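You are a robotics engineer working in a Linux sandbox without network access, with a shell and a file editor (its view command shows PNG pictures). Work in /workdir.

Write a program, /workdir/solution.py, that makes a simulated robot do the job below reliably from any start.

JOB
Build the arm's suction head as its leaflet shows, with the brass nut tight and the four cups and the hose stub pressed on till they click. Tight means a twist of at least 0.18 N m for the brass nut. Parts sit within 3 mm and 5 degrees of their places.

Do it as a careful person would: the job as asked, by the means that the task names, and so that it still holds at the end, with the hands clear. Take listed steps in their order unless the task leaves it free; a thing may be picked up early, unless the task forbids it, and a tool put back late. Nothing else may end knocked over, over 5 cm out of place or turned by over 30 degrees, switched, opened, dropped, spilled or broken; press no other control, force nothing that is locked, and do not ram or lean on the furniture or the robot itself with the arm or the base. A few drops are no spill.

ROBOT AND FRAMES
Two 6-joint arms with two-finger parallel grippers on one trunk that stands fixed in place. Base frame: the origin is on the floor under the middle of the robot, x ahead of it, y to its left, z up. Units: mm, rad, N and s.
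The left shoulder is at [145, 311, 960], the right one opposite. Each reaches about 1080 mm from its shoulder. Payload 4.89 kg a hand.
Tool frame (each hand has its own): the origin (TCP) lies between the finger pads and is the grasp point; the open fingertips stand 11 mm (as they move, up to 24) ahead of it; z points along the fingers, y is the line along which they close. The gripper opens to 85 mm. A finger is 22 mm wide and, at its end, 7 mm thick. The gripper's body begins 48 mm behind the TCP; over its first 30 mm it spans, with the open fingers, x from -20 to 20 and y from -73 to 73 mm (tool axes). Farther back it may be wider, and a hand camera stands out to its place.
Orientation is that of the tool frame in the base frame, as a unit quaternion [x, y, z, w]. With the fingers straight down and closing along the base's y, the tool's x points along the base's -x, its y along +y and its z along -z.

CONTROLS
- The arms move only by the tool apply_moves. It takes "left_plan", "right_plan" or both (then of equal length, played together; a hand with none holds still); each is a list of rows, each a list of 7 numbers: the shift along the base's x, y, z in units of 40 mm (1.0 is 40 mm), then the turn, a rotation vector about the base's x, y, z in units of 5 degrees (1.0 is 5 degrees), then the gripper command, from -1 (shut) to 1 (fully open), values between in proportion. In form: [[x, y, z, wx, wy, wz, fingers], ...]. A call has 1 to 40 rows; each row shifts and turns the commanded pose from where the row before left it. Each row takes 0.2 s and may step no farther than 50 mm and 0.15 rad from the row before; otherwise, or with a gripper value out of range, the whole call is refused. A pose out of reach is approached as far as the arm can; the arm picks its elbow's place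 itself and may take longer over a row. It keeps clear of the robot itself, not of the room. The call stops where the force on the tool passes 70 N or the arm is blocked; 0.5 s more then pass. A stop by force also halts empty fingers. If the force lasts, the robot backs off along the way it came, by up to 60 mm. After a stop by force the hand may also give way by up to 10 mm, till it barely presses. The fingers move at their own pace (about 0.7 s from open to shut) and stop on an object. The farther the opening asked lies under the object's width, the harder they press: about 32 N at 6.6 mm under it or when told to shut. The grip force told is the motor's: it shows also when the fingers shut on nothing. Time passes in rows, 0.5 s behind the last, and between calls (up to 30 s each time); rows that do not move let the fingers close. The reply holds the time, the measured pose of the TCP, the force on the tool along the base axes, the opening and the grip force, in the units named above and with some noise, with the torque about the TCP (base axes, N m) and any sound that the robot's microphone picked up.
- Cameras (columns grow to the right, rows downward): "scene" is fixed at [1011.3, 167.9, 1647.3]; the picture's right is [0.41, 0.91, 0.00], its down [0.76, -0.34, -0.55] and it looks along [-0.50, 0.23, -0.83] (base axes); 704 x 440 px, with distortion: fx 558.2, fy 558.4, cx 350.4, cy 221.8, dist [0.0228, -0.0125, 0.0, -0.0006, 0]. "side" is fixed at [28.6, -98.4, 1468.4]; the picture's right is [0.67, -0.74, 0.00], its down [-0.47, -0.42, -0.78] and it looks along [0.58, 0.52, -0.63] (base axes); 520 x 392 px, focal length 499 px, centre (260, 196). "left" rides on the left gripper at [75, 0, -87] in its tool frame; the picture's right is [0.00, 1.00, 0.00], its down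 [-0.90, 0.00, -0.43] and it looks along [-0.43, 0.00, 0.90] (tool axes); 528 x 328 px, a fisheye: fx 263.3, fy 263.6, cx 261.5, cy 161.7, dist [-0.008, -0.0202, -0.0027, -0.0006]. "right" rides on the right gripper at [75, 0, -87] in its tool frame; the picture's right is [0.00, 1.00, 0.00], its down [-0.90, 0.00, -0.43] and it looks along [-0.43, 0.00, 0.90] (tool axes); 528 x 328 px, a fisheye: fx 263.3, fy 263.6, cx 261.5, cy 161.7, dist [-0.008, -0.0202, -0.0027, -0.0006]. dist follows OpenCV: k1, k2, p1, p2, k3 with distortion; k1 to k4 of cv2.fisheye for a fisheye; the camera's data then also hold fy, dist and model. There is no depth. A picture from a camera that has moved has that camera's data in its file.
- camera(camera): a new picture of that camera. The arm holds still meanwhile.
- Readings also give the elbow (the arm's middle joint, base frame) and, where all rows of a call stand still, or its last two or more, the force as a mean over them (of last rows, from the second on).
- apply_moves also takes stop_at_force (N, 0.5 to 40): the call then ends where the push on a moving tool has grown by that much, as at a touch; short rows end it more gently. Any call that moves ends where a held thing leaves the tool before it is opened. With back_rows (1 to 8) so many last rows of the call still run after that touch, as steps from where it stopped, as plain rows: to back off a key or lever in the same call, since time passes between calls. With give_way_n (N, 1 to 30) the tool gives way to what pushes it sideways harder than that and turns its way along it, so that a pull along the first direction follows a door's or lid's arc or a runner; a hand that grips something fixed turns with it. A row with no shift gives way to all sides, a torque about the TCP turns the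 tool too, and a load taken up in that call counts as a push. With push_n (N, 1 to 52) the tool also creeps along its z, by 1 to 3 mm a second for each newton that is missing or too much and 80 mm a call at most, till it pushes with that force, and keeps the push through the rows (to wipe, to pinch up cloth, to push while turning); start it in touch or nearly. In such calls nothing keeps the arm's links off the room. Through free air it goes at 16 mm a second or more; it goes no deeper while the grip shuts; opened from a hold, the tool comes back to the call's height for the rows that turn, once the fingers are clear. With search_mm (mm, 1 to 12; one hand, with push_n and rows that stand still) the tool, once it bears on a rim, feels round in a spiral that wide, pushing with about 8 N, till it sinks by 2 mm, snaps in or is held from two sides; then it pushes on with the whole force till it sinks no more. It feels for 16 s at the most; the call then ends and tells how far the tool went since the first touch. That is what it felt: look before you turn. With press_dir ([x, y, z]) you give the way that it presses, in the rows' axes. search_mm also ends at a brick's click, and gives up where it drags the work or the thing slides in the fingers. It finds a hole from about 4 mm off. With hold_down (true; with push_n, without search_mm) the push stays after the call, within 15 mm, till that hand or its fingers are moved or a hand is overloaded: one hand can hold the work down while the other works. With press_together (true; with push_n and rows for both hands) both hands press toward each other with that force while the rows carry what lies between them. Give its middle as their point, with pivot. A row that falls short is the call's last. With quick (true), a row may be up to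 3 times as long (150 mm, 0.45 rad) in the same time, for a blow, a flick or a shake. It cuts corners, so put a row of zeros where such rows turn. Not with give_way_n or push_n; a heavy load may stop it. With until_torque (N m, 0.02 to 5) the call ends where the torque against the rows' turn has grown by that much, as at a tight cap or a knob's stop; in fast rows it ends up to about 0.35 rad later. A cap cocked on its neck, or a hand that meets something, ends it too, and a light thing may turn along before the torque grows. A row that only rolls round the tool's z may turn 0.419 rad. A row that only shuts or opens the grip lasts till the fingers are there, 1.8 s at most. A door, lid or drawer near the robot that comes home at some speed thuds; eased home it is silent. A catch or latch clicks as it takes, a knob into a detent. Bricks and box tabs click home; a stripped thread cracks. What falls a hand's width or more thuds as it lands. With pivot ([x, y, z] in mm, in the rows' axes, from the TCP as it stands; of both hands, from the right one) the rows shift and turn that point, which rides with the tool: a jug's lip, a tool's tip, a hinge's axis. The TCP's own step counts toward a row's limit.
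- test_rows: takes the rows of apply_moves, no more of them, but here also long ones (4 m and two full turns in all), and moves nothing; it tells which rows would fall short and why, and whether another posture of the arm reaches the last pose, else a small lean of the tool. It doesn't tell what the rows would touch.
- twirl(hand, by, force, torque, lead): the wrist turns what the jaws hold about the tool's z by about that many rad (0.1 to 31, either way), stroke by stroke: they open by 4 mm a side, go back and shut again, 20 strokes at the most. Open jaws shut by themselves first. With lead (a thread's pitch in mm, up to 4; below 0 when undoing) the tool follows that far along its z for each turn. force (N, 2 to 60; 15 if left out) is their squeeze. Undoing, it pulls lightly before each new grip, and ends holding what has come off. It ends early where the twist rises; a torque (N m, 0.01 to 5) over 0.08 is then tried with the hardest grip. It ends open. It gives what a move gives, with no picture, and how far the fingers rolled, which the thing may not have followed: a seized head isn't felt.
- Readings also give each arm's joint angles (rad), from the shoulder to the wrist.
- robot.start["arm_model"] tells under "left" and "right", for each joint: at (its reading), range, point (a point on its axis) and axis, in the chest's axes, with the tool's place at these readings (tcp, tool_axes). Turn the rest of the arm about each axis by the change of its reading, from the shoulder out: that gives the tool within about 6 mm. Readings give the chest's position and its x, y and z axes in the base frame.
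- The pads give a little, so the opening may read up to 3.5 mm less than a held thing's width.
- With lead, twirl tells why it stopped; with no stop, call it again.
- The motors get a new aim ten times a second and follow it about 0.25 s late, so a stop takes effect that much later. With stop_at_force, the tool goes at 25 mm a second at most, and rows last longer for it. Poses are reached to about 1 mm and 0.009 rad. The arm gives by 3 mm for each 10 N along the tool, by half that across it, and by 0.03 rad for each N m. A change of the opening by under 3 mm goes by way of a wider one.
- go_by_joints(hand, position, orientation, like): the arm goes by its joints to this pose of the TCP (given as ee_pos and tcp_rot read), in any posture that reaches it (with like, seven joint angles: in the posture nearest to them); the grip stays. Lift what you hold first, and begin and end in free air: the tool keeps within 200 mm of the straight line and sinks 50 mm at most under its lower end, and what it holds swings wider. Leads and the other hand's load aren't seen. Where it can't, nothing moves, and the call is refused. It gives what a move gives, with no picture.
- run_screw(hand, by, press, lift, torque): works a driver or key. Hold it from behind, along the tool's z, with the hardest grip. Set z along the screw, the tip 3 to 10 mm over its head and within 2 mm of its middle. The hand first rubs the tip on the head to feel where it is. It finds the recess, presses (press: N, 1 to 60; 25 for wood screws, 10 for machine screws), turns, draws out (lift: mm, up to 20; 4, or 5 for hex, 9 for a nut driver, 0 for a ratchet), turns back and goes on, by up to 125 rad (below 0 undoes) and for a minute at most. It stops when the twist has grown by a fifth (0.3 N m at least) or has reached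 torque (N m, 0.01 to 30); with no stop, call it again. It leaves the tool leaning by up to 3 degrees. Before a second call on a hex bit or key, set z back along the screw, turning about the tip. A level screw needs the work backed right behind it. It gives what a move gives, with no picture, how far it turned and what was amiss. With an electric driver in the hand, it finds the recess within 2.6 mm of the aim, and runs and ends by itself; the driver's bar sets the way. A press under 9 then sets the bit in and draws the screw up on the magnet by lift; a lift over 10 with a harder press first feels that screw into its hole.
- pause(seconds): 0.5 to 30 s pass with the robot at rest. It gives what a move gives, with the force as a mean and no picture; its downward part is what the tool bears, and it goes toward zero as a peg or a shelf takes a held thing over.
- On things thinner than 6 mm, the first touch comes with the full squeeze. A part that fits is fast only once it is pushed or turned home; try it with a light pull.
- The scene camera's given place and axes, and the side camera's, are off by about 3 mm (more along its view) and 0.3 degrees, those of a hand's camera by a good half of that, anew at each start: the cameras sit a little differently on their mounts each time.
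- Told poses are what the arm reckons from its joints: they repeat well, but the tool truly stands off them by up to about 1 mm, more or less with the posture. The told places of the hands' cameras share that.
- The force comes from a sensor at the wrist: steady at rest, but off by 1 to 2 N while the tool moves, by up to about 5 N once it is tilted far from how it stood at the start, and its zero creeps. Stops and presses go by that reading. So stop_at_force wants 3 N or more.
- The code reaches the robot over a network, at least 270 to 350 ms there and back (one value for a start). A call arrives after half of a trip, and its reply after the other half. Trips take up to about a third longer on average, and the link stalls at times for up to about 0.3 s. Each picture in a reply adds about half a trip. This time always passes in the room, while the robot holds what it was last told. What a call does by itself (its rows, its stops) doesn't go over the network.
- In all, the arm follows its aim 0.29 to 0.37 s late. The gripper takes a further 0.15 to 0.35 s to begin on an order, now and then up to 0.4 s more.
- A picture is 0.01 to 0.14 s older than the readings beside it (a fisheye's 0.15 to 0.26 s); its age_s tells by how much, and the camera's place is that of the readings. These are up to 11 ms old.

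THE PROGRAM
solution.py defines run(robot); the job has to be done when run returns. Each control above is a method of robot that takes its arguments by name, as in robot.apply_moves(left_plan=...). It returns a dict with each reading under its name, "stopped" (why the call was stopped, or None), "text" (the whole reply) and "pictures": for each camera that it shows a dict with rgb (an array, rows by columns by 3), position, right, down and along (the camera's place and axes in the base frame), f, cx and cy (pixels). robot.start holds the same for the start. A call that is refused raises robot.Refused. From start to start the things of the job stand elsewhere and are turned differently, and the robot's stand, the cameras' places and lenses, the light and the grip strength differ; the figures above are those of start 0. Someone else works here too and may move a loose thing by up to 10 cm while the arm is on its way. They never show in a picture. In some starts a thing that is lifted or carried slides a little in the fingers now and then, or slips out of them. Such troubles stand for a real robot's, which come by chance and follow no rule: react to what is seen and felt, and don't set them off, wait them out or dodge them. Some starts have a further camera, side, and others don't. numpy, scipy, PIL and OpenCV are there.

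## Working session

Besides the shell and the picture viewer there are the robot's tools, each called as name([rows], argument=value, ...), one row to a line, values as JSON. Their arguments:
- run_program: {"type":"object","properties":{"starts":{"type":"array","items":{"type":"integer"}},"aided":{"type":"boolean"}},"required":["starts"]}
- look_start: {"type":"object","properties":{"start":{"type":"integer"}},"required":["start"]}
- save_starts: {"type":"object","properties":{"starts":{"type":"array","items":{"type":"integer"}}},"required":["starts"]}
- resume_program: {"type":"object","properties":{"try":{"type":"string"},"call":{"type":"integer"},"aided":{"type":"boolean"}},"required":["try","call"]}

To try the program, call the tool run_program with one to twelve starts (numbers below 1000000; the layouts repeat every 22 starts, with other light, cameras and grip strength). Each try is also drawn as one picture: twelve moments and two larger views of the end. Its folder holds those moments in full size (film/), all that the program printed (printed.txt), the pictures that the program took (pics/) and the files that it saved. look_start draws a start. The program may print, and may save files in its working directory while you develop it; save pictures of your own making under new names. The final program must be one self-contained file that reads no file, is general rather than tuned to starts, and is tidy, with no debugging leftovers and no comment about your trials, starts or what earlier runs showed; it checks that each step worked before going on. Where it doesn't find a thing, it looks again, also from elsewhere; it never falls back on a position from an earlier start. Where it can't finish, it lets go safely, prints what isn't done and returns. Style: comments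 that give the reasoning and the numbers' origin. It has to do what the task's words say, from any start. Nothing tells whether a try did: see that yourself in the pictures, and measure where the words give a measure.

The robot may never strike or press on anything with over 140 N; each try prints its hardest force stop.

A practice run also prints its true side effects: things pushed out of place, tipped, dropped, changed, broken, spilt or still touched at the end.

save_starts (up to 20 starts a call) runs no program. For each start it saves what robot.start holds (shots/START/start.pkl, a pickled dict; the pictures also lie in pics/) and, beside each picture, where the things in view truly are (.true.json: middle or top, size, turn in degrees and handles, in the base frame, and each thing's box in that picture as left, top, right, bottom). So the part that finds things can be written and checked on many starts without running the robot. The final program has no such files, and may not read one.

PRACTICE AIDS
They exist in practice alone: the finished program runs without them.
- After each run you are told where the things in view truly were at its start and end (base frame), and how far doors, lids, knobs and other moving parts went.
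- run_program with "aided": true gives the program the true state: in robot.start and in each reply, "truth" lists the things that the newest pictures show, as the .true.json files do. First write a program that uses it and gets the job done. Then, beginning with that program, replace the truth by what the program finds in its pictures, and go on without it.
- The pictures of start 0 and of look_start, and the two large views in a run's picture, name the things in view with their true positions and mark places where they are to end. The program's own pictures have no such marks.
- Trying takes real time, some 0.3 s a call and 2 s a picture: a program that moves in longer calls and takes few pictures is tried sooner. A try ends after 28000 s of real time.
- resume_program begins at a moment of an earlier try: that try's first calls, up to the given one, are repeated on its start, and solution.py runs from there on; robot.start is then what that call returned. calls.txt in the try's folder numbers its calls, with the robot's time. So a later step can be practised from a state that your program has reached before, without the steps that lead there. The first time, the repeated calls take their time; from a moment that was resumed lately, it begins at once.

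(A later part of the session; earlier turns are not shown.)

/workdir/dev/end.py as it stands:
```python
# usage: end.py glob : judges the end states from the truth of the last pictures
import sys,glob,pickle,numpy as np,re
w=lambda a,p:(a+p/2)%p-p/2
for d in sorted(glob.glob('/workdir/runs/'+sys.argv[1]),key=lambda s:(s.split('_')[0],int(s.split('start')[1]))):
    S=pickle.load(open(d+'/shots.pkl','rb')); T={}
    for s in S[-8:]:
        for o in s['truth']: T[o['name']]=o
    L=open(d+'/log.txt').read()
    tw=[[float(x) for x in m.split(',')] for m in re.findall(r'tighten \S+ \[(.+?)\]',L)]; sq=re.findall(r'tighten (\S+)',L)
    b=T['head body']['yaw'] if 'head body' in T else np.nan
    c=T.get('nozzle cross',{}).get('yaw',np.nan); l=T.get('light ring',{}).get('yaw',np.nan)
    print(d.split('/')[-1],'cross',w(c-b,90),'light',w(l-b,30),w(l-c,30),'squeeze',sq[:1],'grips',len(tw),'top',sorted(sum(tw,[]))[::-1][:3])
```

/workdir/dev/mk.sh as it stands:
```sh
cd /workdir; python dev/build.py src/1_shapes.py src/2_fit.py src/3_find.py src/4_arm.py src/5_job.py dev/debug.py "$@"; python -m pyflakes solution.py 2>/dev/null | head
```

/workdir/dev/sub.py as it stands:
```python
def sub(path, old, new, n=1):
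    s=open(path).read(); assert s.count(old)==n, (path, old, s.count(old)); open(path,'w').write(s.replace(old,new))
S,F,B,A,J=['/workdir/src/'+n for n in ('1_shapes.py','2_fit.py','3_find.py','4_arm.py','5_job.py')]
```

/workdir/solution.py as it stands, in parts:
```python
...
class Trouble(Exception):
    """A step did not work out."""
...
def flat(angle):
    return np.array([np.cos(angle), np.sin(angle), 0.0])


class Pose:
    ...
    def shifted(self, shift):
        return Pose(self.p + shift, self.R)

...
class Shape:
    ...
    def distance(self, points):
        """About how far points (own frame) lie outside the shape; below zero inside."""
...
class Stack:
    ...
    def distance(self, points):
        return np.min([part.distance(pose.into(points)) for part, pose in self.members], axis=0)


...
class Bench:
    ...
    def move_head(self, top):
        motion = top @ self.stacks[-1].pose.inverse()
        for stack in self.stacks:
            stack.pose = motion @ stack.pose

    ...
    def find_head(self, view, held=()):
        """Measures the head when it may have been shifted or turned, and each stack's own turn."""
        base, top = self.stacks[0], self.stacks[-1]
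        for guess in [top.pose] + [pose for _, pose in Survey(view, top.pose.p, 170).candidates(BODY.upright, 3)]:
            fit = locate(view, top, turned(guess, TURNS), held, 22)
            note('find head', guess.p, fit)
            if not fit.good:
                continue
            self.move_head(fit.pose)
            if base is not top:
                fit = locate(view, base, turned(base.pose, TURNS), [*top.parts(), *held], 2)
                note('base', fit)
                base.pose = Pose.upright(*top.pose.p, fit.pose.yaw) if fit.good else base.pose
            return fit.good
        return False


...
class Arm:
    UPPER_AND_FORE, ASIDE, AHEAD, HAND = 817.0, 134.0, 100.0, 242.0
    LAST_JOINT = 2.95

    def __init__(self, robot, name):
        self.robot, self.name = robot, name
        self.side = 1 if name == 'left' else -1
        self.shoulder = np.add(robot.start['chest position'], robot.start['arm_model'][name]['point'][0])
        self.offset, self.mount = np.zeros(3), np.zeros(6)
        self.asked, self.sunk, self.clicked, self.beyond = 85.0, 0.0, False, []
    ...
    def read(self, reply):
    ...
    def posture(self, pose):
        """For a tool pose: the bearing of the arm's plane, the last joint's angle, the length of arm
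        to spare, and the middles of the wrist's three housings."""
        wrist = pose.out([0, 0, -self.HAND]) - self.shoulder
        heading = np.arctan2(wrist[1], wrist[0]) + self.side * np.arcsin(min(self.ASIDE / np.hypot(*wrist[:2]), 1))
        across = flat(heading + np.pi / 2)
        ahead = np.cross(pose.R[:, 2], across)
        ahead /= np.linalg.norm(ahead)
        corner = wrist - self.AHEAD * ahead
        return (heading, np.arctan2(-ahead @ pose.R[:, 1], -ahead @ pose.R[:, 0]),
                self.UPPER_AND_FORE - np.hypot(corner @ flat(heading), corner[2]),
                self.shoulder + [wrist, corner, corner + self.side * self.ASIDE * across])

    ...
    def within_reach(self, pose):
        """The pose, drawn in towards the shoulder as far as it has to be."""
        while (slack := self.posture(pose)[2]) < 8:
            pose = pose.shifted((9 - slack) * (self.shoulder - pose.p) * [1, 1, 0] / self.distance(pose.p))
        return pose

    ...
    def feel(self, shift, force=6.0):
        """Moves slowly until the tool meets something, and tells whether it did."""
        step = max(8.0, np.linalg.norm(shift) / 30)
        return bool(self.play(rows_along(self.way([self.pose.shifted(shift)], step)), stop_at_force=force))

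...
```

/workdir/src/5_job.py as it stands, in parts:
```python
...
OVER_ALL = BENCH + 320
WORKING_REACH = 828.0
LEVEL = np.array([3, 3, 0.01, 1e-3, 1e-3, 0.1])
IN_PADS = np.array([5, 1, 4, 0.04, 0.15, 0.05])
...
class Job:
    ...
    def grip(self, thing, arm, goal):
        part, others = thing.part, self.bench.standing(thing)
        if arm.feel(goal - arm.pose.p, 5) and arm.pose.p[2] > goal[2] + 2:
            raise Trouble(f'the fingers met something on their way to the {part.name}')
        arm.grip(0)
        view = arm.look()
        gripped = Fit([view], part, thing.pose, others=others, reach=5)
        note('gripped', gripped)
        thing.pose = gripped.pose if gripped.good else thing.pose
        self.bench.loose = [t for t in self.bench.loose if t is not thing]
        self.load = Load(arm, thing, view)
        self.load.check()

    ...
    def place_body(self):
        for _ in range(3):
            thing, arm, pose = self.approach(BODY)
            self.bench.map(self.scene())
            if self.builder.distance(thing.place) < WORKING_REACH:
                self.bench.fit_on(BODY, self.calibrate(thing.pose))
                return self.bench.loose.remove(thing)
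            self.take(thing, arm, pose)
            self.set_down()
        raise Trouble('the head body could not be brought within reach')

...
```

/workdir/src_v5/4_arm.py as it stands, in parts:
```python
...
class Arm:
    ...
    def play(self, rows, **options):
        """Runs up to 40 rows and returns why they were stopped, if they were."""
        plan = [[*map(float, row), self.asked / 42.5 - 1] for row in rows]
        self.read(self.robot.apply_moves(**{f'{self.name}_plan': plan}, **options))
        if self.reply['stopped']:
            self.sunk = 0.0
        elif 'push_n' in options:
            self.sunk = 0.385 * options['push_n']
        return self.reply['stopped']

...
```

```bash
cd /workdir; cat > /tmp/e.py <<'EOF'
exec(open('/workdir/dev/sub.py').read())
sub(A, "UPPER_AND_FORE, ASIDE, AHEAD, HAND = 817.0, 134.0, 100.0, 242.0", "STRETCHED, FOLDED, ASIDE, AHEAD, HAND = 817.0, 150.0, 134.0, 100.0, 242.0")
sub(A, """        return (heading, np.arctan2(-ahead @ pose.R[:, 1], -ahead @ pose.R[:, 0]),
                self.UPPER_AND_FORE - np.hypot(corner @ flat(heading), corner[2]),
""", """        span = np.hypot(corner @ flat(heading), corner[2])
        return (heading, np.arctan2(-ahead @ pose.R[:, 1], -ahead @ pose.R[:, 0]),
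                min(self.STRETCHED - span, span - self.FOLDED),
""")
sub(A, """        \"\"\"The pose, drawn in towards the shoulder as far as it has to be.\"\"\"
        while (slack := self.posture(pose)[2]) < 8:
            pose = pose.shifted((9 - slack) * (self.shoulder - pose.p) * [1, 1, 0] / self.distance(pose.p))
""", """        \"\"\"The pose, moved towards the middle of the arm's range as far as it has to be.\"\"\"
        outward = (pose.p - self.shoulder) * [1, 1, 0] / self.distance(pose.p)
        while (slack := self.posture(pose)[2]) < 8:
            pose = pose.shifted((9 - slack) * outward * (1 if self.distance(pose.p) < 560 else -1))
""")
sub(J, """        if arm.feel(goal - arm.pose.p, 5) and arm.pose.p[2] > goal[2] + 2:
            raise Trouble(f'the fingers met something on their way to the {part.name}')
""", """        touched = arm.feel(goal - arm.pose.p, 5)
        if arm.pose.p[2] > goal[2] + (2 if touched else 4):
            arm.beyond += [arm.pose] * (not touched)
            raise Trouble(f'the fingers do not get down to the {part.name}')
""")
sub(J, "WORKING_REACH = 828.0\n", "NEAREST, WORKING_REACH = 350.0, 828.0\n")
sub(J, "if self.builder.distance(thing.place) < WORKING_REACH:", "if NEAREST < self.builder.distance(thing.place) < WORKING_REACH:")
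sub(B, """            if not fit.good:
                continue
            self.move_head(fit.pose)""", """            if not fit.good or fit.count < 60:
                continue
            self.move_head(fit.pose)""")
EOF
python /tmp/e.py; sh dev/mk.sh; grep -c . solution.py; grep -h "find head" runs/0[34]7*/log.txt | awk '{print $NF}' | awk -F/ '$1>0.5{print $2}' | sort -n | head -20 | tr '\n' ' '
```

```text
1366
35 151 152 154 164 175 175 177 177 180 183 184 185 187 189 190 192 194 199 228 
```

run_program(starts=[22,31,32,33,34,35,36,37,38,39], aided=true)

```text
start 22: the program ran to its end; ended at 567 s after 296 calls; force stops 0; side effects: none; picture: runs/050_start22/film.png
truly, at the start (base frame, mm): head body middle [522.0, 460.0, 787.0], turned 92.0 degrees; impeller middle [703.0, 461.0, 754.0], turned 33.0 degrees; pleated filter middle [791.0, 464.0, 752.0], turned -141.0 degrees; seal ring middle [413.0, 452.0, 744.0], turned 1.0 degrees; filter cover middle [685.0, 586.0, 754.0], turned 51.0 degrees; nozzle cross middle [316.0, 596.0, 750.0], turned -95.0 degrees; light ring middle [629.0, 352.0, 745.0], turned 165.0 degrees; brass nut middle [787.0, 375.0, 747.0], turned 80.0 degrees; suction cup middle [495.0, 351.0, 754.0], turned 9.0 degrees; suction cup middle [324.0, 381.0, 754.0], turned -80.0 degrees; suction cup middle [758.0, 593.0, 754.0], turned -58.0 degrees; suction cup middle [576.0, 577.0, 754.0], turned -73.0 degrees; hose stub middle [796.0, 663.0, 764.0], turned -29.0 degrees; suction head leaflet middle [541.0, 841.0, 873.0], turned 0.0 degrees
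truly, at the end (base frame, mm): head body middle [526.0, 461.0, 787.0], turned 70.0 degrees; impeller middle [521.0, 449.0, 764.0], turned 74.0 degrees; pleated filter middle [521.0, 449.0, 790.0], turned -160.0 degrees; seal ring middle [521.0, 449.0, 774.0], turned -19.0 degrees; filter cover middle [521.0, 449.0, 792.0], turned 59.0 degrees; nozzle cross middle [522.0, 449.0, 816.0], turned -111.0 degrees; light ring middle [522.0, 448.0, 819.0], turned 130.0 degrees; brass nut middle [521.0, 449.0, 833.0], turned 76.0 degrees; suction cup middle [562.0, 434.0, 828.0], turned -79.0 degrees; suction cup middle [506.0, 409.0, 828.0], turned 34.0 degrees; suction cup middle [481.0, 464.0, 828.0], turned -146.0 degrees; suction cup middle [537.0, 489.0, 828.0], turned 20.0 degrees; hose stub middle [541.0, 503.0, 774.0], turned -72.0 degrees
The suction head is built.

start 31: the program ran to its end; ended at 828 s after 426 calls; force stops 0; side effects: none; picture: runs/050_start31/film.png
truly, at the start (base frame, mm): head body middle [791.0, -78.0, 787.0], turned 153.0 degrees; impeller middle [763.0, -223.0, 754.0], turned 97.0 degrees; pleated filter middle [606.0, -72.0, 752.0], turned 138.0 degrees; seal ring middle [470.0, 50.0, 744.0], turned 136.0 degrees; filter cover middle [723.0, 56.0, 754.0], turned -102.0 degrees; nozzle cross middle [618.0, 235.0, 750.0], turned -178.0 degrees; light ring middle [699.0, -280.0, 745.0], turned -25.0 degrees; brass nut middle [828.0, 57.0, 747.0], turned 127.0 degrees; suction cup middle [647.0, -175.0, 754.0], turned -138.0 degrees; suction cup middle [565.0, -27.0, 754.0], turned -165.0 degrees; suction cup middle [508.0, -87.0, 754.0], turned -178.0 degrees; suction cup middle [618.0, 44.0, 754.0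], turned -44.0 degrees; hose stub middle [951.0, -53.0, 764.0], turned 112.0 degrees; yellow heat sink middle [856.0, -293.0, 748.0], turned -45.0 degrees; suction head leaflet middle [924.0, 195.0, 873.0], turned -45.0 degrees
truly, at the end (base frame, mm): head body middle [801.0, -74.0, 787.0], turned 122.0 degrees; impeller middle [808.0, -85.0, 764.0], turned 77.0 degrees; pleated filter middle [808.0, -85.0, 790.0], turned 111.0 degrees; seal ring middle [808.0, -85.0, 774.0], turned 80.0 degrees; filter cover middle [808.0, -85.0, 792.0], turned -133.0 degrees; nozzle cross middle [807.0, -85.0, 816.0], turned -150.0 degrees; light ring middle [807.0, -85.0, 819.0], turned -60.0 degrees; brass nut middle [808.0, -85.0, 833.0], turned 141.0 degrees; suction cup middle [829.0, -123.0, 828.0], turned -27.0 degrees; suction cup middle [844.0, -64.0, 828.0], turned 121.0 degrees; suction cup middle [770.0, -107.0, 828.0], turned -125.0 degrees; suction cup middle [786.0, -48.0, 828.0], turned -135.0 degrees; hose stub middle [777.0, -36.0, 774.0], turned 151.0 degrees
Trying again: the nozzle cross has slid in the fingers.
Trying again: the light ring does not sit right.
Trying again: the right arm was stopped in row 14 (right hand): the held thing left the tool; the commanded pose is now the measured one.
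The suction head is built.

start 32: the program ran to its end; ended at 502 s after 264 calls; force stops 0; side effects: none; picture: runs/050_start32/film.png
truly, at the start (base frame, mm): head body middle [606.0, 471.0, 787.0], turned 87.0 degrees; impeller middle [479.0, 602.0, 754.0], turned -57.0 degrees; pleated filter middle [831.0, 601.0, 752.0], turned 130.0 degrees; seal ring middle [370.0, 399.0, 744.0], turned -7.0 degrees; filter cover middle [744.0, 367.0, 754.0], turned -126.0 degrees; nozzle cross middle [474.0, 460.0, 750.0], turned 94.0 degrees; light ring middle [750.0, 597.0, 745.0], turned -125.0 degrees; brass nut middle [858.0, 665.0, 747.0], turned -8.0 degrees; suction cup middle [546.0, 361.0, 754.0], turned -148.0 degrees; suction cup middle [774.0, 478.0, 754.0], turned 173.0 degrees; suction cup middle [421.0, 330.0, 754.0], turned -110.0 degrees; suction cup middle [579.0, 616.0, 754.0], turned 128.0 degrees; hose stub middle [818.0, 387.0, 764.0], turned 86.0 degrees; suction head leaflet middle [615.0, 792.0, 873.0], turned 0.0 degrees
truly, at the end (base frame, mm): head body middle [608.0, 398.0, 787.0], turned 72.0 degrees; impeller middle [603.0, 386.0, 764.0], turned -38.0 degrees; pleated filter middle [604.0, 386.0, 790.0], turned 118.0 degrees; seal ring middle [603.0, 386.0, 774.0], turned -9.0 degrees; filter cover middle [603.0, 386.0, 792.0], turned -138.0 degrees; nozzle cross middle [604.0, 386.0, 816.0], turned 71.0 degrees; light ring middle [604.0, 386.0, 819.0], turned -168.0 degrees; brass nut middle [604.0, 386.0, 833.0], turned -3.0 degrees; suction cup middle [442.0, 336.0, 754.0], turned -171.0 degrees; suction cup middle [774.0, 478.0, 754.0], turned 173.0 degrees; suction cup middle [563.0, 400.0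, 828.0], turned -61.0 degrees; suction cup middle [579.0, 616.0, 754.0], turned 128.0 degrees; hose stub middle [621.0, 441.0, 774.0], turned 69.0 degrees
Trying again: the right arm falls short.
Trying again: the right arm falls short.
Trying again: the right arm falls short.
Trying again: the right arm falls short.
Trying again: the right arm falls short.
Giving up: the right arm falls short. Not done: suction cup, suction cup, suction cup.

start 33: the program ran to its end; ended at 637 s after 331 calls; force stops 0; side effects: none; picture: runs/050_start33/film.png
truly, at the start (base frame, mm): head body middle [713.0, -310.0, 787.0], turned -112.0 degrees; impeller middle [818.0, -187.0, 754.0], turned -149.0 degrees; pleated filter middle [931.0, -44.0, 752.0], turned 141.0 degrees; seal ring middle [459.0, 51.0, 744.0], turned -23.0 degrees; filter cover middle [771.0, -23.0, 754.0], turned 1.0 degrees; nozzle cross middle [635.0, 129.0, 750.0], turned -45.0 degrees; light ring middle [765.0, 138.0, 745.0], turned 136.0 degrees; brass nut middle [617.0, -195.0, 747.0], turned -59.0 degrees; suction cup middle [557.0, 45.0, 754.0], turned 98.0 degrees; suction cup middle [869.0, -130.0, 754.0], turned 42.0 degrees; suction cup middle [687.0, 14.0, 754.0], turned -87.0 degrees; suction cup middle [929.0, -118.0, 754.0], turned -134.0 degrees; hose stub middle [838.0, 77.0, 764.0], turned 60.0 degrees; yellow heat sink middle [856.0, -293.0, 748.0], turned -45.0 degrees; blue driver module middle [897.0, -334.0, 751.0], turned -45.0 degrees
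truly, at the end (base frame, mm): head body middle [652.0, -352.0, 787.0], turned -126.0 degrees; impeller middle [660.0, -341.0, 764.0], turned -108.0 degrees; pleated filter middle [661.0, -341.0, 790.0], turned -166.0 degrees; seal ring middle [660.0, -341.0, 774.0], turned -28.0 degrees; filter cover middle [661.0, -341.0, 792.0], turned -21.0 degrees; nozzle cross middle [660.0, -341.0, 816.0], turned -36.0 degrees; light ring middle [660.0, -341.0, 819.0], turned 144.0 degrees; brass nut middle [660.0, -341.0, 833.0], turned -48.0 degrees; suction cup middle [695.0, -366.0, 828.0], turned 107.0 degrees; suction cup middle [625.0, -316.0, 828.0], turned -47.0 degrees; suction cup middle [685.0, -306.0, 828.0], turned -2.0 degrees; suction cup middle [635.0, -376.0, 828.0], turned 9.0 degrees; hose stub middle [626.0, -388.0, 774.0], turned 31.0 degrees
Trying again: the right arm was stopped in row 8 (right hand): the held thing left the tool; the commanded pose is now the measured one.
The suction head is built.

start 34: the program ran to its end; ended at 655 s after 353 calls; force stops 0; side effects: none; picture: runs/050_start34/film.png
truly, at the start (base frame, mm): head body middle [677.0, 556.0, 787.0], turned -96.0 degrees; impeller middle [482.0, 446.0, 754.0], turned 62.0 degrees; pleated filter middle [478.0, 574.0, 752.0], turned -113.0 degrees; seal ring middle [368.0, 427.0, 744.0], turned -128.0 degrees; filter cover middle [568.0, 407.0, 754.0], turned -179.0 degrees; nozzle cross middle [374.0, 614.0, 750.0], turned -101.0 degrees; light ring middle [793.0, 602.0, 745.0], turned 113.0 degrees; brass nut middle [718.0, 395.0, 747.0], turned -60.0 degrees; suction cup middle [770.0, 358.0, 754.0], turned 134.0 degrees; suction cup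 middle [616.0, 288.0, 754.0], turned -48.0 degrees; suction cup middle [631.0, 431.0, 754.0], turned -115.0 degrees; suction cup middle [542.0, 616.0, 754.0], turned -21.0 degrees; hose stub middle [782.0, 520.0, 764.0], turned 68.0 degrees; suction head leaflet middle [712.0, 779.0, 873.0], turned 1.0 degrees
truly, at the end (base frame, mm): head body middle [672.0, 566.0, 787.0], turned -158.0 degrees; impeller middle [684.0, 571.0, 764.0], turned 45.0 degrees; pleated filter middle [684.0, 571.0, 790.0], turned -174.0 degrees; seal ring middle [684.0, 571.0, 774.0], turned 174.0 degrees; filter cover middle [684.0, 571.0, 792.0], turned 147.0 degrees; nozzle cross middle [684.0, 571.0, 816.0], turned -161.0 degrees; light ring middle [684.0, 571.0, 819.0], turned 20.0 degrees; brass nut middle [684.0, 571.0, 833.0], turned -101.0 degrees; suction cup middle [698.0, 531.0, 828.0], turned 58.0 degrees; suction cup middle [670.0, 612.0, 828.0], turned 46.0 degrees; suction cup middle [643.0, 557.0, 828.0], turned 174.0 degrees; suction cup middle [724.0, 586.0, 828.0], turned -2.0 degrees; hose stub middle [630.0, 550.0, 774.0], turned -15.0 degrees
Trying again: the brass nut is not in the fingers.
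Trying again: the left arm was stopped in row 17 (left hand): the held thing left the tool; the commanded pose is now the measured one.
The suction head is built.

start 35: the program ran to its end; ended at 727 s after 368 calls; force stops 0; side effects: none; picture: runs/050_start35/film.png
truly, at the start (base frame, mm): head body middle [751.0, -62.0, 787.0], turned -30.0 degrees; impeller middle [683.0, 35.0, 754.0], turned -61.0 degrees; pleated filter middle [632.0, -117.0, 752.0], turned 38.0 degrees; seal ring middle [573.0, 178.0, 744.0], turned 125.0 degrees; filter cover middle [793.0, 155.0, 754.0], turned -73.0 degrees; nozzle cross middle [683.0, 243.0, 750.0], turned -71.0 degrees; light ring middle [881.0, 40.0, 745.0], turned 70.0 degrees; brass nut middle [787.0, -177.0, 747.0], turned 143.0 degrees; suction cup middle [846.0, -23.0, 754.0], turned -82.0 degrees; suction cup middle [666.0, -201.0, 754.0], turned 58.0 degrees; suction cup middle [946.0, 69.0, 754.0], turned 162.0 degrees; suction cup middle [938.0, -105.0, 754.0], turned -21.0 degrees; hose stub middle [747.0, -263.0, 764.0], turned 67.0 degrees
truly, at the end (base frame, mm): head body middle [737.0, -65.0, 787.0], turned -103.0 degrees; impeller middle [740.0, -52.0, 764.0], turned -123.0 degrees; pleated filter middle [740.0, -52.0, 790.0], turned -23.0 degrees; seal ring middle [740.0, -53.0, 774.0], turned 51.0 degrees; filter cover middle [741.0, -52.0, 792.0], turned -113.0 degrees; nozzle cross middle [740.0, -52.0, 816.0], turned -103.0 degrees; light ring middle [740.0, -52.0, 819.0], turned 47.0 degrees; brass nut middle [740.0, -52.0, 833.0], turned 95.0 degrees; suction cup middle [750.0, -10.0, 828.0], turned 9.0 degrees; suction cup middle [782.0, -62.0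, 828.0], turned -22.0 degrees; suction cup middle [731.0, -94.0, 828.0], turned -79.0 degrees; suction cup middle [698.0, -43.0, 828.0], turned 178.0 degrees; hose stub middle [727.0, -109.0, 774.0], turned 24.0 degrees
Trying again: the suction cup is no longer where it was seen.
The suction head is built.

start 36: the program ran to its end; ended at 636 s after 338 calls; force stops 0; side effects: none; picture: runs/050_start36/film.png
truly, at the start (base frame, mm): head body middle [788.0, -45.0, 787.0], turned 21.0 degrees; impeller middle [591.0, -56.0, 754.0], turned -18.0 degrees; pleated filter middle [708.0, -136.0, 752.0], turned 64.0 degrees; seal ring middle [849.0, 88.0, 744.0], turned 12.0 degrees; filter cover middle [724.0, 79.0, 754.0], turned -107.0 degrees; nozzle cross middle [657.0, 201.0, 750.0], turned -167.0 degrees; light ring middle [878.0, -139.0, 745.0], turned 53.0 degrees; brass nut middle [949.0, -7.0, 747.0], turned 89.0 degrees; suction cup middle [800.0, 154.0, 754.0], turned -150.0 degrees; suction cup middle [654.0, -192.0, 754.0], turned -20.0 degrees; suction cup middle [899.0, -74.0, 754.0], turned -65.0 degrees; suction cup middle [661.0, -76.0, 754.0], turned -85.0 degrees; hose stub middle [1015.0, -36.0, 764.0], turned -53.0 degrees; yellow heat sink middle [891.0, -258.0, 748.0], turned -45.0 degrees; blue driver module middle [932.0, -299.0, 751.0], turned -45.0 degrees; red heat sink middle [942.0, -207.0, 748.0], turned -45.0 degrees
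truly, at the end (base frame, mm): head body middle [790.0, -55.0, 787.0], turned -24.0 degrees; impeller middle [778.0, -49.0, 764.0], turned -46.0 degrees; pleated filter middle [778.0, -49.0, 790.0], turned 18.0 degrees; seal ring middle [778.0, -49.0, 774.0], turned -57.0 degrees; filter cover middle [777.0, -50.0, 792.0], turned -164.0 degrees; nozzle cross middle [777.0, -49.0, 816.0], turned 155.0 degrees; light ring middle [778.0, -49.0, 819.0], turned 35.0 degrees; brass nut middle [778.0, -49.0, 833.0], turned 126.0 degrees; suction cup middle [816.0, -67.0, 828.0], turned -159.0 degrees; suction cup middle [795.0, -10.0, 828.0], turned -29.0 degrees; suction cup middle [759.0, -88.0, 828.0], turned -142.0 degrees; suction cup middle [738.0, -31.0, 828.0], turned -162.0 degrees; hose stub middle [830.0, -73.0, 774.0], turned 36.0 degrees
The suction head is built.

start 37: the program ran to its end; ended at 672 s after 332 calls; force stops 0; side effects: none; picture: runs/050_start37/film.png
truly, at the start (base frame, mm): head body middle [865.0, -38.0, 787.0], turned -44.0 degrees; impeller middle [1019.0, -63.0, 754.0], turned -152.0 degrees; pleated filter middle [854.0, -248.0, 752.0], turned 164.0 degrees; seal ring middle [584.0, 122.0, 744.0], turned -23.0 degrees; filter cover middle [637.0, -3.0, 754.0], turned 3.0 degrees; nozzle cross middle [783.0, 172.0, 750.0], turned 172.0 degrees; light ring middle [992.0, 41.0, 745.0], turned -46.0 degrees; brass nut middle [763.0, 12.0, 747.0], turned 162.0 degrees; suction cup middle [861.0, 73.0, 754.0], turned -12.0 degrees; suction cup middle [722.0, -107.0, 754.0], turned 13.0 degrees; suction cup middle [622.0, 231.0, 754.0], turned -1.0 degrees; suction cup middle [812.0, 48.0, 754.0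], turned -61.0 degrees; hose stub middle [847.0, -137.0, 764.0], turned 76.0 degrees; suction head leaflet middle [1021.0, 239.0, 873.0], turned -46.0 degrees
truly, at the end (base frame, mm): head body middle [683.0, 70.0, 787.0], turned -86.0 degrees; impeller middle [681.0, 84.0, 764.0], turned -66.0 degrees; pleated filter middle [681.0, 84.0, 790.0], turned 154.0 degrees; seal ring middle [682.0, 84.0, 774.0], turned -41.0 degrees; filter cover middle [681.0, 83.0, 792.0], turned -9.0 degrees; nozzle cross middle [682.0, 83.0, 816.0], turned -175.0 degrees; light ring middle [682.0, 83.0, 819.0], turned 66.0 degrees; brass nut middle [682.0, 84.0, 833.0], turned 163.0 degrees; suction cup middle [725.0, 87.0, 828.0], turned 76.0 degrees; suction cup middle [685.0, 40.0, 828.0], turned -72.0 degrees; suction cup middle [678.0, 126.0, 828.0], turned -25.0 degrees; suction cup middle [639.0, 80.0, 828.0], turned -49.0 degrees; hose stub middle [686.0, 26.0, 774.0], turned 124.0 degrees
The suction head is built.

start 38: the program ran to its end; ended at 626 s after 326 calls; force stops 0; side effects: none; picture: runs/050_start38/film.png
truly, at the start (base frame, mm): head body middle [771.0, -59.0, 787.0], turned -44.0 degrees; impeller middle [523.0, -53.0, 754.0], turned -143.0 degrees; pleated filter middle [836.0, 0.0, 752.0], turned 54.0 degrees; seal ring middle [600.0, 233.0, 744.0], turned -160.0 degrees; filter cover middle [599.0, -156.0, 754.0], turned -96.0 degrees; nozzle cross middle [660.0, 43.0, 750.0], turned -169.0 degrees; light ring middle [713.0, -223.0, 745.0], turned -6.0 degrees; brass nut middle [824.0, 108.0, 747.0], turned -174.0 degrees; suction cup middle [896.0, -59.0, 754.0], turned -19.0 degrees; suction cup middle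 [770.0, -174.0, 754.0], turned -91.0 degrees; suction cup middle [487.0, 21.0, 754.0], turned 24.0 degrees; suction cup middle [902.0, -174.0, 754.0], turned -55.0 degrees; hose stub middle [970.0, -63.0, 764.0], turned 177.0 degrees; suction head leaflet middle [924.0, 197.0, 873.0], turned -45.0 degrees
truly, at the end (base frame, mm): head body middle [679.0, -98.0, 787.0], turned -59.0 degrees; impeller middle [672.0, -85.0, 764.0], turned -150.0 degrees; pleated filter middle [673.0, -86.0, 790.0], turned 31.0 degrees; seal ring middle [672.0, -86.0, 774.0], turned -178.0 degrees; filter cover middle [673.0, -85.0, 792.0], turned -115.0 degrees; nozzle cross middle [672.0, -86.0, 816.0], turned -150.0 degrees; light ring middle [672.0, -86.0, 819.0], turned -59.0 degrees; brass nut middle [672.0, -86.0, 833.0], turned -125.0 degrees; suction cup middle [709.0, -64.0, 828.0], turned 95.0 degrees; suction cup middle [635.0, -108.0, 828.0], turned -165.0 degrees; suction cup middle [650.0, -49.0, 828.0], turned 33.0 degrees; suction cup middle [694.0, -123.0, 828.0], turned -145.0 degrees; hose stub middle [702.0, -136.0, 774.0], turned -145.0 degrees
Trying again: the right arm was stopped in row 7 (right hand): the held thing left the tool; the commanded pose is now the measured one.
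The suction head is built.

start 39: the program ran to its end; ended at 654 s after 351 calls; force stops 0; side effects: none; picture: runs/050_start39/film.png
truly, at the start (base frame, mm): head body middle [791.0, -64.0, 787.0], turned -41.0 degrees; impeller middle [451.0, 31.0, 754.0], turned -114.0 degrees; pleated filter middle [867.0, -144.0, 752.0], turned -5.0 degrees; seal ring middle [619.0, 23.0, 744.0], turned 29.0 degrees; filter cover middle [936.0, -39.0, 754.0], turned -161.0 degrees; nozzle cross middle [590.0, 174.0, 750.0], turned 169.0 degrees; light ring middle [674.0, -156.0, 745.0], turned 155.0 degrees; brass nut middle [953.0, -152.0, 747.0], turned -5.0 degrees; suction cup middle [737.0, -191.0, 754.0], turned -33.0 degrees; suction cup middle [851.0, -287.0, 754.0], turned -12.0 degrees; suction cup middle [739.0, 62.0, 754.0], turned 147.0 degrees; suction cup middle [601.0, -91.0, 754.0], turned -39.0 degrees; hose stub middle [757.0, -291.0, 764.0], turned 111.0 degrees
truly, at the end (base frame, mm): head body middle [780.0, -65.0, 787.0], turned -95.0 degrees; impeller middle [782.0, -51.0, 764.0], turned -169.0 degrees; pleated filter middle [781.0, -52.0, 790.0], turned -55.0 degrees; seal ring middle [781.0, -52.0, 774.0], turned -26.0 degrees; filter cover middle [782.0, -51.0, 792.0], turned -170.0 degrees; nozzle cross middle [782.0, -51.0, 816.0], turned 174.0 degrees; light ring middle [782.0, -51.0, 819.0], turned 84.0 degrees; brass nut middle [781.0, -52.0, 833.0], turned 18.0 degrees; suction cup middle [787.0, -9.0, 828.0], turned 43.0 degrees; suction cup middle [739.0, -47.0, 828.0], turned -78.0 degrees; suction cup middle [777.0, -94.0, 828.0], turned -122.0 degrees; suction cup middle [824.0, -56.0, 828.0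], turned -97.0 degrees; hose stub middle [777.0, -109.0, 774.0], turned 77.0 degrees
The suction head is built.
```

```bash
cd /workdir; python dev/end.py "050*"; n=$(grep -n "===== suction" runs/050_start32/log.txt | sed -n 2p | cut -d: -f1); tail -n +$n runs/050_start32/log.txt | grep -v "snapshot\|n=2  p=" | cut -c1-170 | head -70
```

```text
050_start22 cross -1.0 light 0.0 1.0 squeeze ['31.3'] grips 4 top [0.25, 0.24, 0.22]
050_start31 cross -2.0 light -2.0 0.0 squeeze ['27.4'] grips 4 top [0.23, 0.23, 0.21]
050_start32 cross -1.0 light 0.0 1.0 squeeze ['39.7'] grips 2 top [0.27, 0.26, 0.25]
050_start33 cross 0.0 light 0.0 0.0 squeeze ['40.7'] grips 2 top [0.33, 0.28, 0.24]
050_start34 cross -3.0 light -2.0 1.0 squeeze ['22.3'] grips 7 top [0.21, 0.21, 0.21]
050_start35 cross 0.0 light 0.0 0.0 squeeze ['24.4'] grips 4 top [0.21, 0.21, 0.21]
050_start36 cross -1.0 light -1.0 0.0 squeeze ['21.7'] grips 4 top [0.23, 0.23, 0.21]
050_start37 cross 1.0 light 2.0 1.0 squeeze ['43.1'] grips 1 top [0.27, 0.24, 0.24]
050_start38 cross -1.0 light 0.0 1.0 squeeze ['29.2'] grips 2 top [0.26, 0.26, 0.25]
050_start39 cross -1.0 light -1.0 0.0 squeeze ['22.7'] grips 7 top [0.18, 0.18, 0.17]
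    ===== suction cup
    plan suction cup left 0.0 room 4.77 distance 484.82
#236 t=451 l n=8  p=[541.8, 351.0, 887.0] y=-158 F=[-0.2, -0.2, -0.5] T=0.0 w=34.7 
#237 shot 67 left 
    seen suction cup 0 0.8 [546.29 361.58 740.  ] yaw -0.0 tilt 0.0 share 0.90/69
    seen suction cup 0 0.3 [541.99 358.89 740.  ] yaw 0.0 tilt 0.0 share 0.38/69
    plan suction cup right 25.0 room 6.62 distance 920.34
#238 t=455 l n=9  p=[380.8, 478.4, 1060.5] y=-145 F=[0.1, -0.4, 0.4] T=-0.01 w=34.7 
#239 t=463 r n=35  p=[542.6, 360.7, 891.0] y=15 F=[-1.3, -0.2, -0.1] T=0.02 w=35.3 
#240 shot 68 right 
    seen suction cup 0 1.0 [544.64 360.78 740.  ] yaw 0.0 tilt 0.0 share 1.00/58
    seen suction cup 0 0.3 [544.64 360.78 740.  ] yaw 0.0 tilt 0.0 share 1.00/58
#241 t=465 r n=4  p=[540.7, 360.4, 805.2] y=15 F=[-0.9, 0.1, 0.2] T=0.04 w=35.3 
#242 shot 69 right 
    close [544.19 360.11 740.  ] yaw 0.0 tilt 0.0 share 0.85/60
#243 t=468 r n=4 {'stop_at_force': 5} p=[540.9, 359.6, 776.3] y=15 F=[-1.2, 0.0, 0.0] T=0.02 w=35.3 
#245 shot 70 right 
    gripped [544.22 359.46 740.  ] yaw 0.0 tilt 0.0 share 0.78/49
    set down [438. 338. 776.] lean 24.83 room 15.0
#246 t=473 r n=14  p=[458.4, 342.6, 899.4] y=-27 F=[-1.3, 0.2, -0.5] T=0.05 w=19.6 
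    PRINT Trying again: the right arm falls short.
#247 t=475 r n=3  p=[458.5, 342.7, 899.4] y=-27 F=[-1.7, 0.2, -0.4] T=0.06 w=19.6 
    set down [437. 337. 776.] lean 24.83 room 15.0
#248 t=477 r n=7  p=[436.5, 337.3, 818.9] y=-7 F=[-1.7, 0.1, -0.6] T=0.06 w=19.6 
#249 shot 71 right ['suction cup [442.0, 336.0, 798.0] -171.0 t1']
    held [439.22 335.91 783.33] yaw -22.9 tilt 0.3 share 0.63/49 [-0.17  0.02  0.  ]
#250 t=481 r n=7 {'stop_at_force': 5} p=[436.4, 337.7, 775.4] y=-7 F=[-2.0, 0.2, 0.6] T=0.06 w=19.6 stopped in row 7 (right hand): the force on the tool changed by as muc
    touched at [439.09373946 336.33234852 739.82314304] height -0.23 tilt 0.3
#252 t=485 r n=6  p=[436.3, 337.4, 890.5] y=-7 F=[-1.9, 0.2, -0.3] T=0.02 w=26.8 
#253 t=486 r n=3  p=[436.3, 337.4, 890.4] y=-7 F=[-1.7, 0.2, 0.0] T=0.02 w=26.8 
    plan suction cup left 0.0 room 15.0 distance 388.33
#254 t=488 r n=31  p=[436.8, 337.4, 1018.7] y=-7 F=[-1.5, -0.3, 0.0] T=0.04 w=26.8 
    PRINT Trying again: the right arm falls short.
#255 t=490 r n=3  p=[436.7, 337.5, 1018.6] y=-7 F=[-1.4, -0.2, 0.5] T=0.04 w=26.8 
    plan suction cup left 0.0 room 15.0 distance 388.33
#256 t=491 r n=28  p=[436.7, 337.5, 1018.6] y=-7 F=[-1.9, -0.1, -0.1] T=0.04 w=26.8 
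    PRINT Trying again: the right arm falls short.
#257 t=492 r n=3  p=[436.8, 337.5, 1018.6] y=-7 F=[-1.5, -0.3, -0.2] T=0.05 w=26.8 
    plan suction cup left 0.0 room 15.0 distance 388.33
#258 t=494 r n=28  p=[436.8, 337.5, 1018.6] y=-7 F=[-1.4, 0.2, 0.1] T=0.02 w=26.8 
    PRINT Trying again: the right arm falls short.
#259 t=495 r n=3  p=[436.8, 337.5, 1018.6] y=-7 F=[-1.4, -0.1, 0.1] T=0.04 w=26.8 
    plan suction cup left 0.0 room 15.0 distance 388.33
#260 t=496 r n=28  p=[436.8, 337.5, 1018.6] y=-7 F=[-1.5, -0.1, 0.1] T=0.04 w=26.8 
    PRINT Trying again: the right arm falls short.
#261 t=498 r n=3  p=[436.7, 337.5, 1018.6] y=-7 F=[-1.7, 0.0, -0.1] T=0.04 w=26.8 
    plan suction cup left 0.0 room 15.0 distance 388.33
#262 t=499 r n=28  p=[436.7, 337.5, 1018.6] y=-7 F=[-1.7, 0.0, -0.1] T=0.04 w=26.8 
    PRINT Giving up: the right arm falls short. Not done: suction cup, suction cup, suction cup.
#263 t=501 r n=3  p=[436.8, 337.5, 1018.6] y=-7 F=[-1.4, 0.0, 0.2] T=0.04 w=26.8 
```

View /workdir/runs/050_start32/film.png

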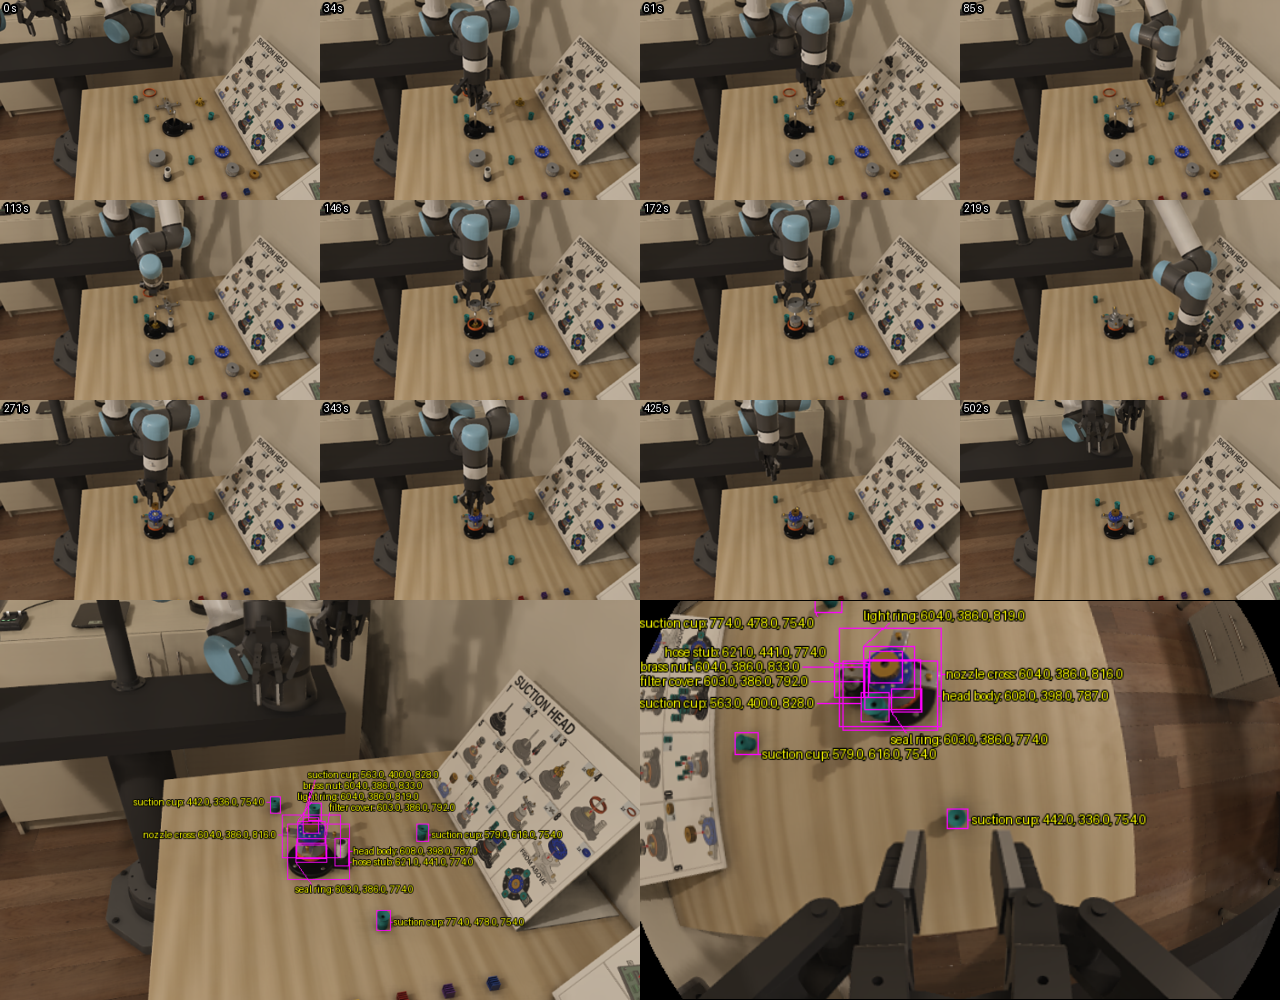

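```bash
cd /workdir; for s in 39 34; do grep "tighten" runs/050_start$s/log.txt | cut -c1-120; done; n=$(grep -n "tighten" runs/050_start39/log.txt | sed -n 1p | cut -d: -f1); tail -n +$((n-16)) runs/050_start39/log.txt | head -44 | sed -E "s/'push_n'/pn/; s/([0-9]\.[0-9]{2})[0-9]+/\1/g" | cut -c1-150; ls dev | tr '\n' ' '
```

```text
    tighten 22.7 [0.12, 0.18, 0.15, 0.17] sunk 2.64
    tighten 22.9 [0.17, 0.14, 0.14, 0.12] sunk 4.54
    tighten 22.4 [0.12, 0.13, 0.12, 0.09] sunk 3.04
    tighten 22.9 [0.15, 0.11, 0.13, 0.07] sunk 3.74
    tighten 22.2 [0.15, 0.18, 0.14, 0.1] sunk 2.64
    tighten 22.6 [0.12, 0.13, 0.11, 0.07] sunk 4.04
    tighten 23.3 [0.16, 0.12, 0.1, 0.06] sunk 4.14
    tighten 22.3 [0.14, 0.19, 0.17, 0.2] sunk 3.06
    tighten 22.6 [0.14, 0.17, 0.16, 0.18] sunk 2.76
    tighten 22.8 [0.11, 0.16, 0.19, 0.18] sunk 3.06
    tighten 23.0 [0.16, 0.19, 0.21, 0.2] sunk 2.4
    tighten 22.9 [0.15, 0.18, 0.17, 0.2] sunk 2.4
    tighten 22.6 [0.16, 0.21, 0.2, 0.21] sunk 2.2
    tighten 22.8 [0.16, 0.19, 0.19, 0.19] sunk 2.8
#190 t=377 r n=2  p=[780.4, -54.3, 856.8] y=6 F=[0.5, -0.4, -0.2] T=-0.01 w=28.8 
#191 t=381 r n=15 {pn: 8, 'until_torque': 0.08} p=[780.5, -54.3, 853.7] y=28 F=[-1.5, -0.7, 7.6] T=0.03 w=28.1 
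    left -0.06 gap -2.05
#192 t=383 r n=2  p=[780.5, -54.3, 853.7] y=28 F=[0.3, 0.0, 0.1] T=0.01 w=37.5 
#193 t=387 r n=16  p=[780.1, -54.9, 854.2] y=6 F=[-0.2, -0.6, 0.0] T=-0.04 w=37.5 
#194 t=389 r n=2  p=[780.0, -54.7, 854.3] y=6 F=[0.1, -0.2, -0.1] T=-0.06 w=28.8 
#195 t=391 r n=15 {pn: 8, 'until_torque': 0.08} p=[780.2, -54.5, 852.7] y=-97 F=[-0.4, -0.4, -0.1] T=-0.09 w=28.1 stopped in row 6 (right hand): the t
    left -0.42 gap -3.02
#196 t=393 r n=2  p=[780.2, -54.5, 852.7] y=-97 F=[-0.1, -0.7, -0.2] T=0.0 w=37.5 
#197 t=394 r n=2  p=[780.1, -54.5, 855.9] y=-97 F=[-0.6, -0.6, -0.1] T=-0.02 w=37.5 
#198 t=396 r n=2  p=[780.1, -54.5, 855.7] y=-97 F=[-0.2, -0.3, -0.3] T=-0.02 w=28.1 
#199 t=398 r n=3 {pn: 10.30} p=[780.2, -54.6, 854.9] y=-97 F=[-2.6, -1.3, 10.6] T=0.03 w=28.1 
#200 t=399 r n=2 {pn: 10.30} p=[780.3, -54.4, 854.5] y=-99 F=[-1.4, -1.2, 8.7] T=0.12 w=28.1 
#201 t=401 r n=2 {pn: 10.30} p=[780.8, -53.8, 853.8] y=-101 F=[-2.4, -1.1, 10.2] T=0.18 w=28.3 
#202 t=402 r n=2 {pn: 10.30} p=[780.9, -53.8, 853.6] y=-104 F=[-1.2, -1.0, 9.3] T=0.15 w=28.3 
#203 t=403 r n=2 {pn: 10.30} p=[780.7, -54.1, 853.1] y=-107 F=[0.5, -0.8, 7.7] T=0.17 w=28.3 
    tighten 22.7 [0.12, 0.18, 0.15, 0.17] sunk 2.64
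#204 t=405 r n=2  p=[780.7, -54.2, 853.1] y=-107 F=[0.2, -0.6, 0.0] T=-0.02 w=36.8 
#205 t=407 r n=2  p=[780.7, -54.3, 855.0] y=-107 F=[0.2, -0.7, -0.2] T=-0.02 w=36.8 
#206 t=409 r n=2  p=[780.8, -54.5, 854.9] y=-107 F=[1.2, -0.7, 0.2] T=0.0 w=28.3 
#207 t=410 r n=3 {pn: 10.07} p=[780.8, -54.3, 854.1] y=-107 F=[-1.5, -0.9, 10.6] T=0.1 w=28.3 
#208 t=412 r n=2 {pn: 10.07} p=[781.1, -54.1, 853.6] y=-109 F=[-1.0, -0.3, 8.0] T=0.14 w=28.3 
#209 t=413 r n=2 {pn: 10.07} p=[780.9, -54.1, 852.6] y=-112 F=[-0.3, 0.0, 8.0] T=0.14 w=28.8 
#210 t=415 r n=2 {pn: 10.07} p=[781.1, -54.2, 851.9] y=-114 F=[0.9, -0.3, 9.2] T=0.12 w=28.8 
#211 t=416 r n=2 {pn: 10.07} p=[781.0, -54.0, 851.2] y=-117 F=[0.4, 0.5, 8.6] T=0.08 w=28.8 
    tighten 22.9 [0.17, 0.14, 0.14, 0.12] sunk 4.54
#212 t=418 r n=2  p=[781.0, -54.0, 851.1] y=-117 F=[-0.4, -0.2, -0.1] T=-0.03 w=37.3 
#213 t=419 r n=2  p=[780.8, -54.5, 855.1] y=-117 F=[-0.4, -0.4, -0.2] T=-0.01 w=37.3 
#214 t=421 r n=2  p=[780.9, -54.5, 855.2] y=-117 F=[-0.2, -0.6, -0.1] T=-0.01 w=28.8 
#215 t=423 r n=2  p=[780.9, -54.5, 855.2] y=-117 F=[-0.4, -0.4, -0.1] T=0.0 w=37.3 
#216 t=424 r n=2  p=[781.0, -54.5, 855.2] y=-113 F=[-0.9, -0.5, -0.7] T=0.0 w=37.3 
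#217 t=426 r n=2  p=[780.9, -54.5, 855.2] y=-113 F=[-0.8, -0.6, -0.7] T=0.01 w=28.8 
#218 t=428 r n=2  p=[780.9, -54.5, 855.2] y=-113 F=[-0.9, -0.5, -1.0] T=0.0 w=37.3 
#219 t=429 r n=2  p=[780.8, -54.4, 856.3] y=-109 F=[-0.7, -0.7, -0.5] T=-0.02 w=37.3 
#220 t=431 r n=2  p=[780.9, -54.5, 856.5] y=-109 F=[0.1, -1.0, -0.3] T=0.0 w=28.3 
#221 t=433 r n=3 {pn: 10.48} p=[780.8, -54.4, 855.3] y=-109 F=[-2.5, -1.0, 9.9] T=0.06 w=28.3 
#222 t=434 r n=2 {pn: 10.48} p=[781.0, -54.1, 854.8] y=-111 F=[0.2, -0.4, 8.4] T=0.12 w=28.3 
#223 t=436 r n=2 {pn: 10.48} p=[781.2, -54.1, 854.0] y=-114 F=[-0.3, -0.1, 10.3] T=0.13 w=28.8 
#224 t=437 r n=2 {pn: 10.48} p=[781.0, -54.3, 853.2] y=-117 F=[0.3, -0.5, 8.6] T=0.12 w=28.8 
#225 t=438 r n=2 {pn: 10.48} p=[781.1, -54.1, 852.7] y=-119 F=[0.0, -0.7, 9.2] T=0.09 w=28.8 
    tighten 22.4 [0.12, 0.13, 0.12, 0.09] sunk 3.04
#226 t=440 r n=2  p=[781.1, -54.2, 852.7] y=-119 F=[-0.3, -1.0, -0.2] T=0.0 w=37.3 
#227 t=442 r n=2  p=[781.0, -54.4, 855.0] y=-119 F=[-0.8, -0.8, -0.2] T=-0.02 w=37.3 
#228 t=444 r n=2  p=[781.2, -54.4, 855.1] y=-119 F=[0.0, 0.0, 0.3] T=-0.03 w=28.8 
a.png aided.py askew.py b.png build.py c.png chaos.py col.py dbg.py debug.py end.py explib.py fix0.npy fix1.npy flip.py flip_x.py geo.py grip.py hist.py lg.sh meas.py mk.sh mkflip.py mock.py nut2.py nutexp.py nutexp2.py nutexp3.py off.py ov.py ov0.png ov12.png ov18.png ov6.png plan.py probe.py reach.py sheet.py show.py show2.py slide.py solution_047.py sub.py t1.py t10.py t11.py t12.py t13.py t2.py t3.py t4.py t5.py t6.py t7.py t8.py t9.py tb.py test1.py test2.py test3.py test4.py test5.py tfind.py tlib.py tlib2.py truth.py under.py yaws.py zoom.py 
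```

```bash
cd /workdir; cat dev/nutexp3.py | head -60; grep -l "nutexp\|def experiment\|rel " runs/04[0-6]*/solution.py runs/03[89]*/solution.py 2>/dev/null | head; ls -d runs/03[89]* runs/04[0-6]*
```

```text
import types
def note(*a):
    x=XX[0]; x.r=JOB[0].builder.reply
    T=x.robot.camera(camera='scene')['truth']; T=T['things'] if isinstance(T,dict) else T
    d={o['name']:o['yaw'] for o in T}; b=d.get('head body',np.nan)
    print(*[round(v,1) if isinstance(v,float) else v for v in a],'nut',wrap(d.get('brass nut',np.nan)-b,360),'cross',wrap(d.get('nozzle cross',np.nan)-b,90),'body',b)
XX,JOB=[],[]
def run(robot):
    job=Job(robot); JOB.append(job)
    job.builder=min((job.builder,job.helper),key=lambda a:a.pose.p[2]); arm=job.builder; arm.asked=0
    XX.append(X(robot,arm.name)); job.load=types.SimpleNamespace(check=lambda:None); note('start')
    job.tighten(856.0,arm.opening if arm.opening<28.2 else 28.0); arm.grip(37); print(arm.reply['t'])
runs/040_start3/solution.py
runs/041_start3/solution.py
runs/042_start3/solution.py
runs/043_start3/solution.py
runs/044_start10/solution.py
runs/045_start10/solution.py
runs/046_start3/solution.py
runs/039_start3/solution.py
runs/038_start3
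runs/039_start3
runs/040_start3
runs/041_start3
runs/042_start3
runs/043_start3
runs/044_start10
runs/045_start10
runs/046_start3
```

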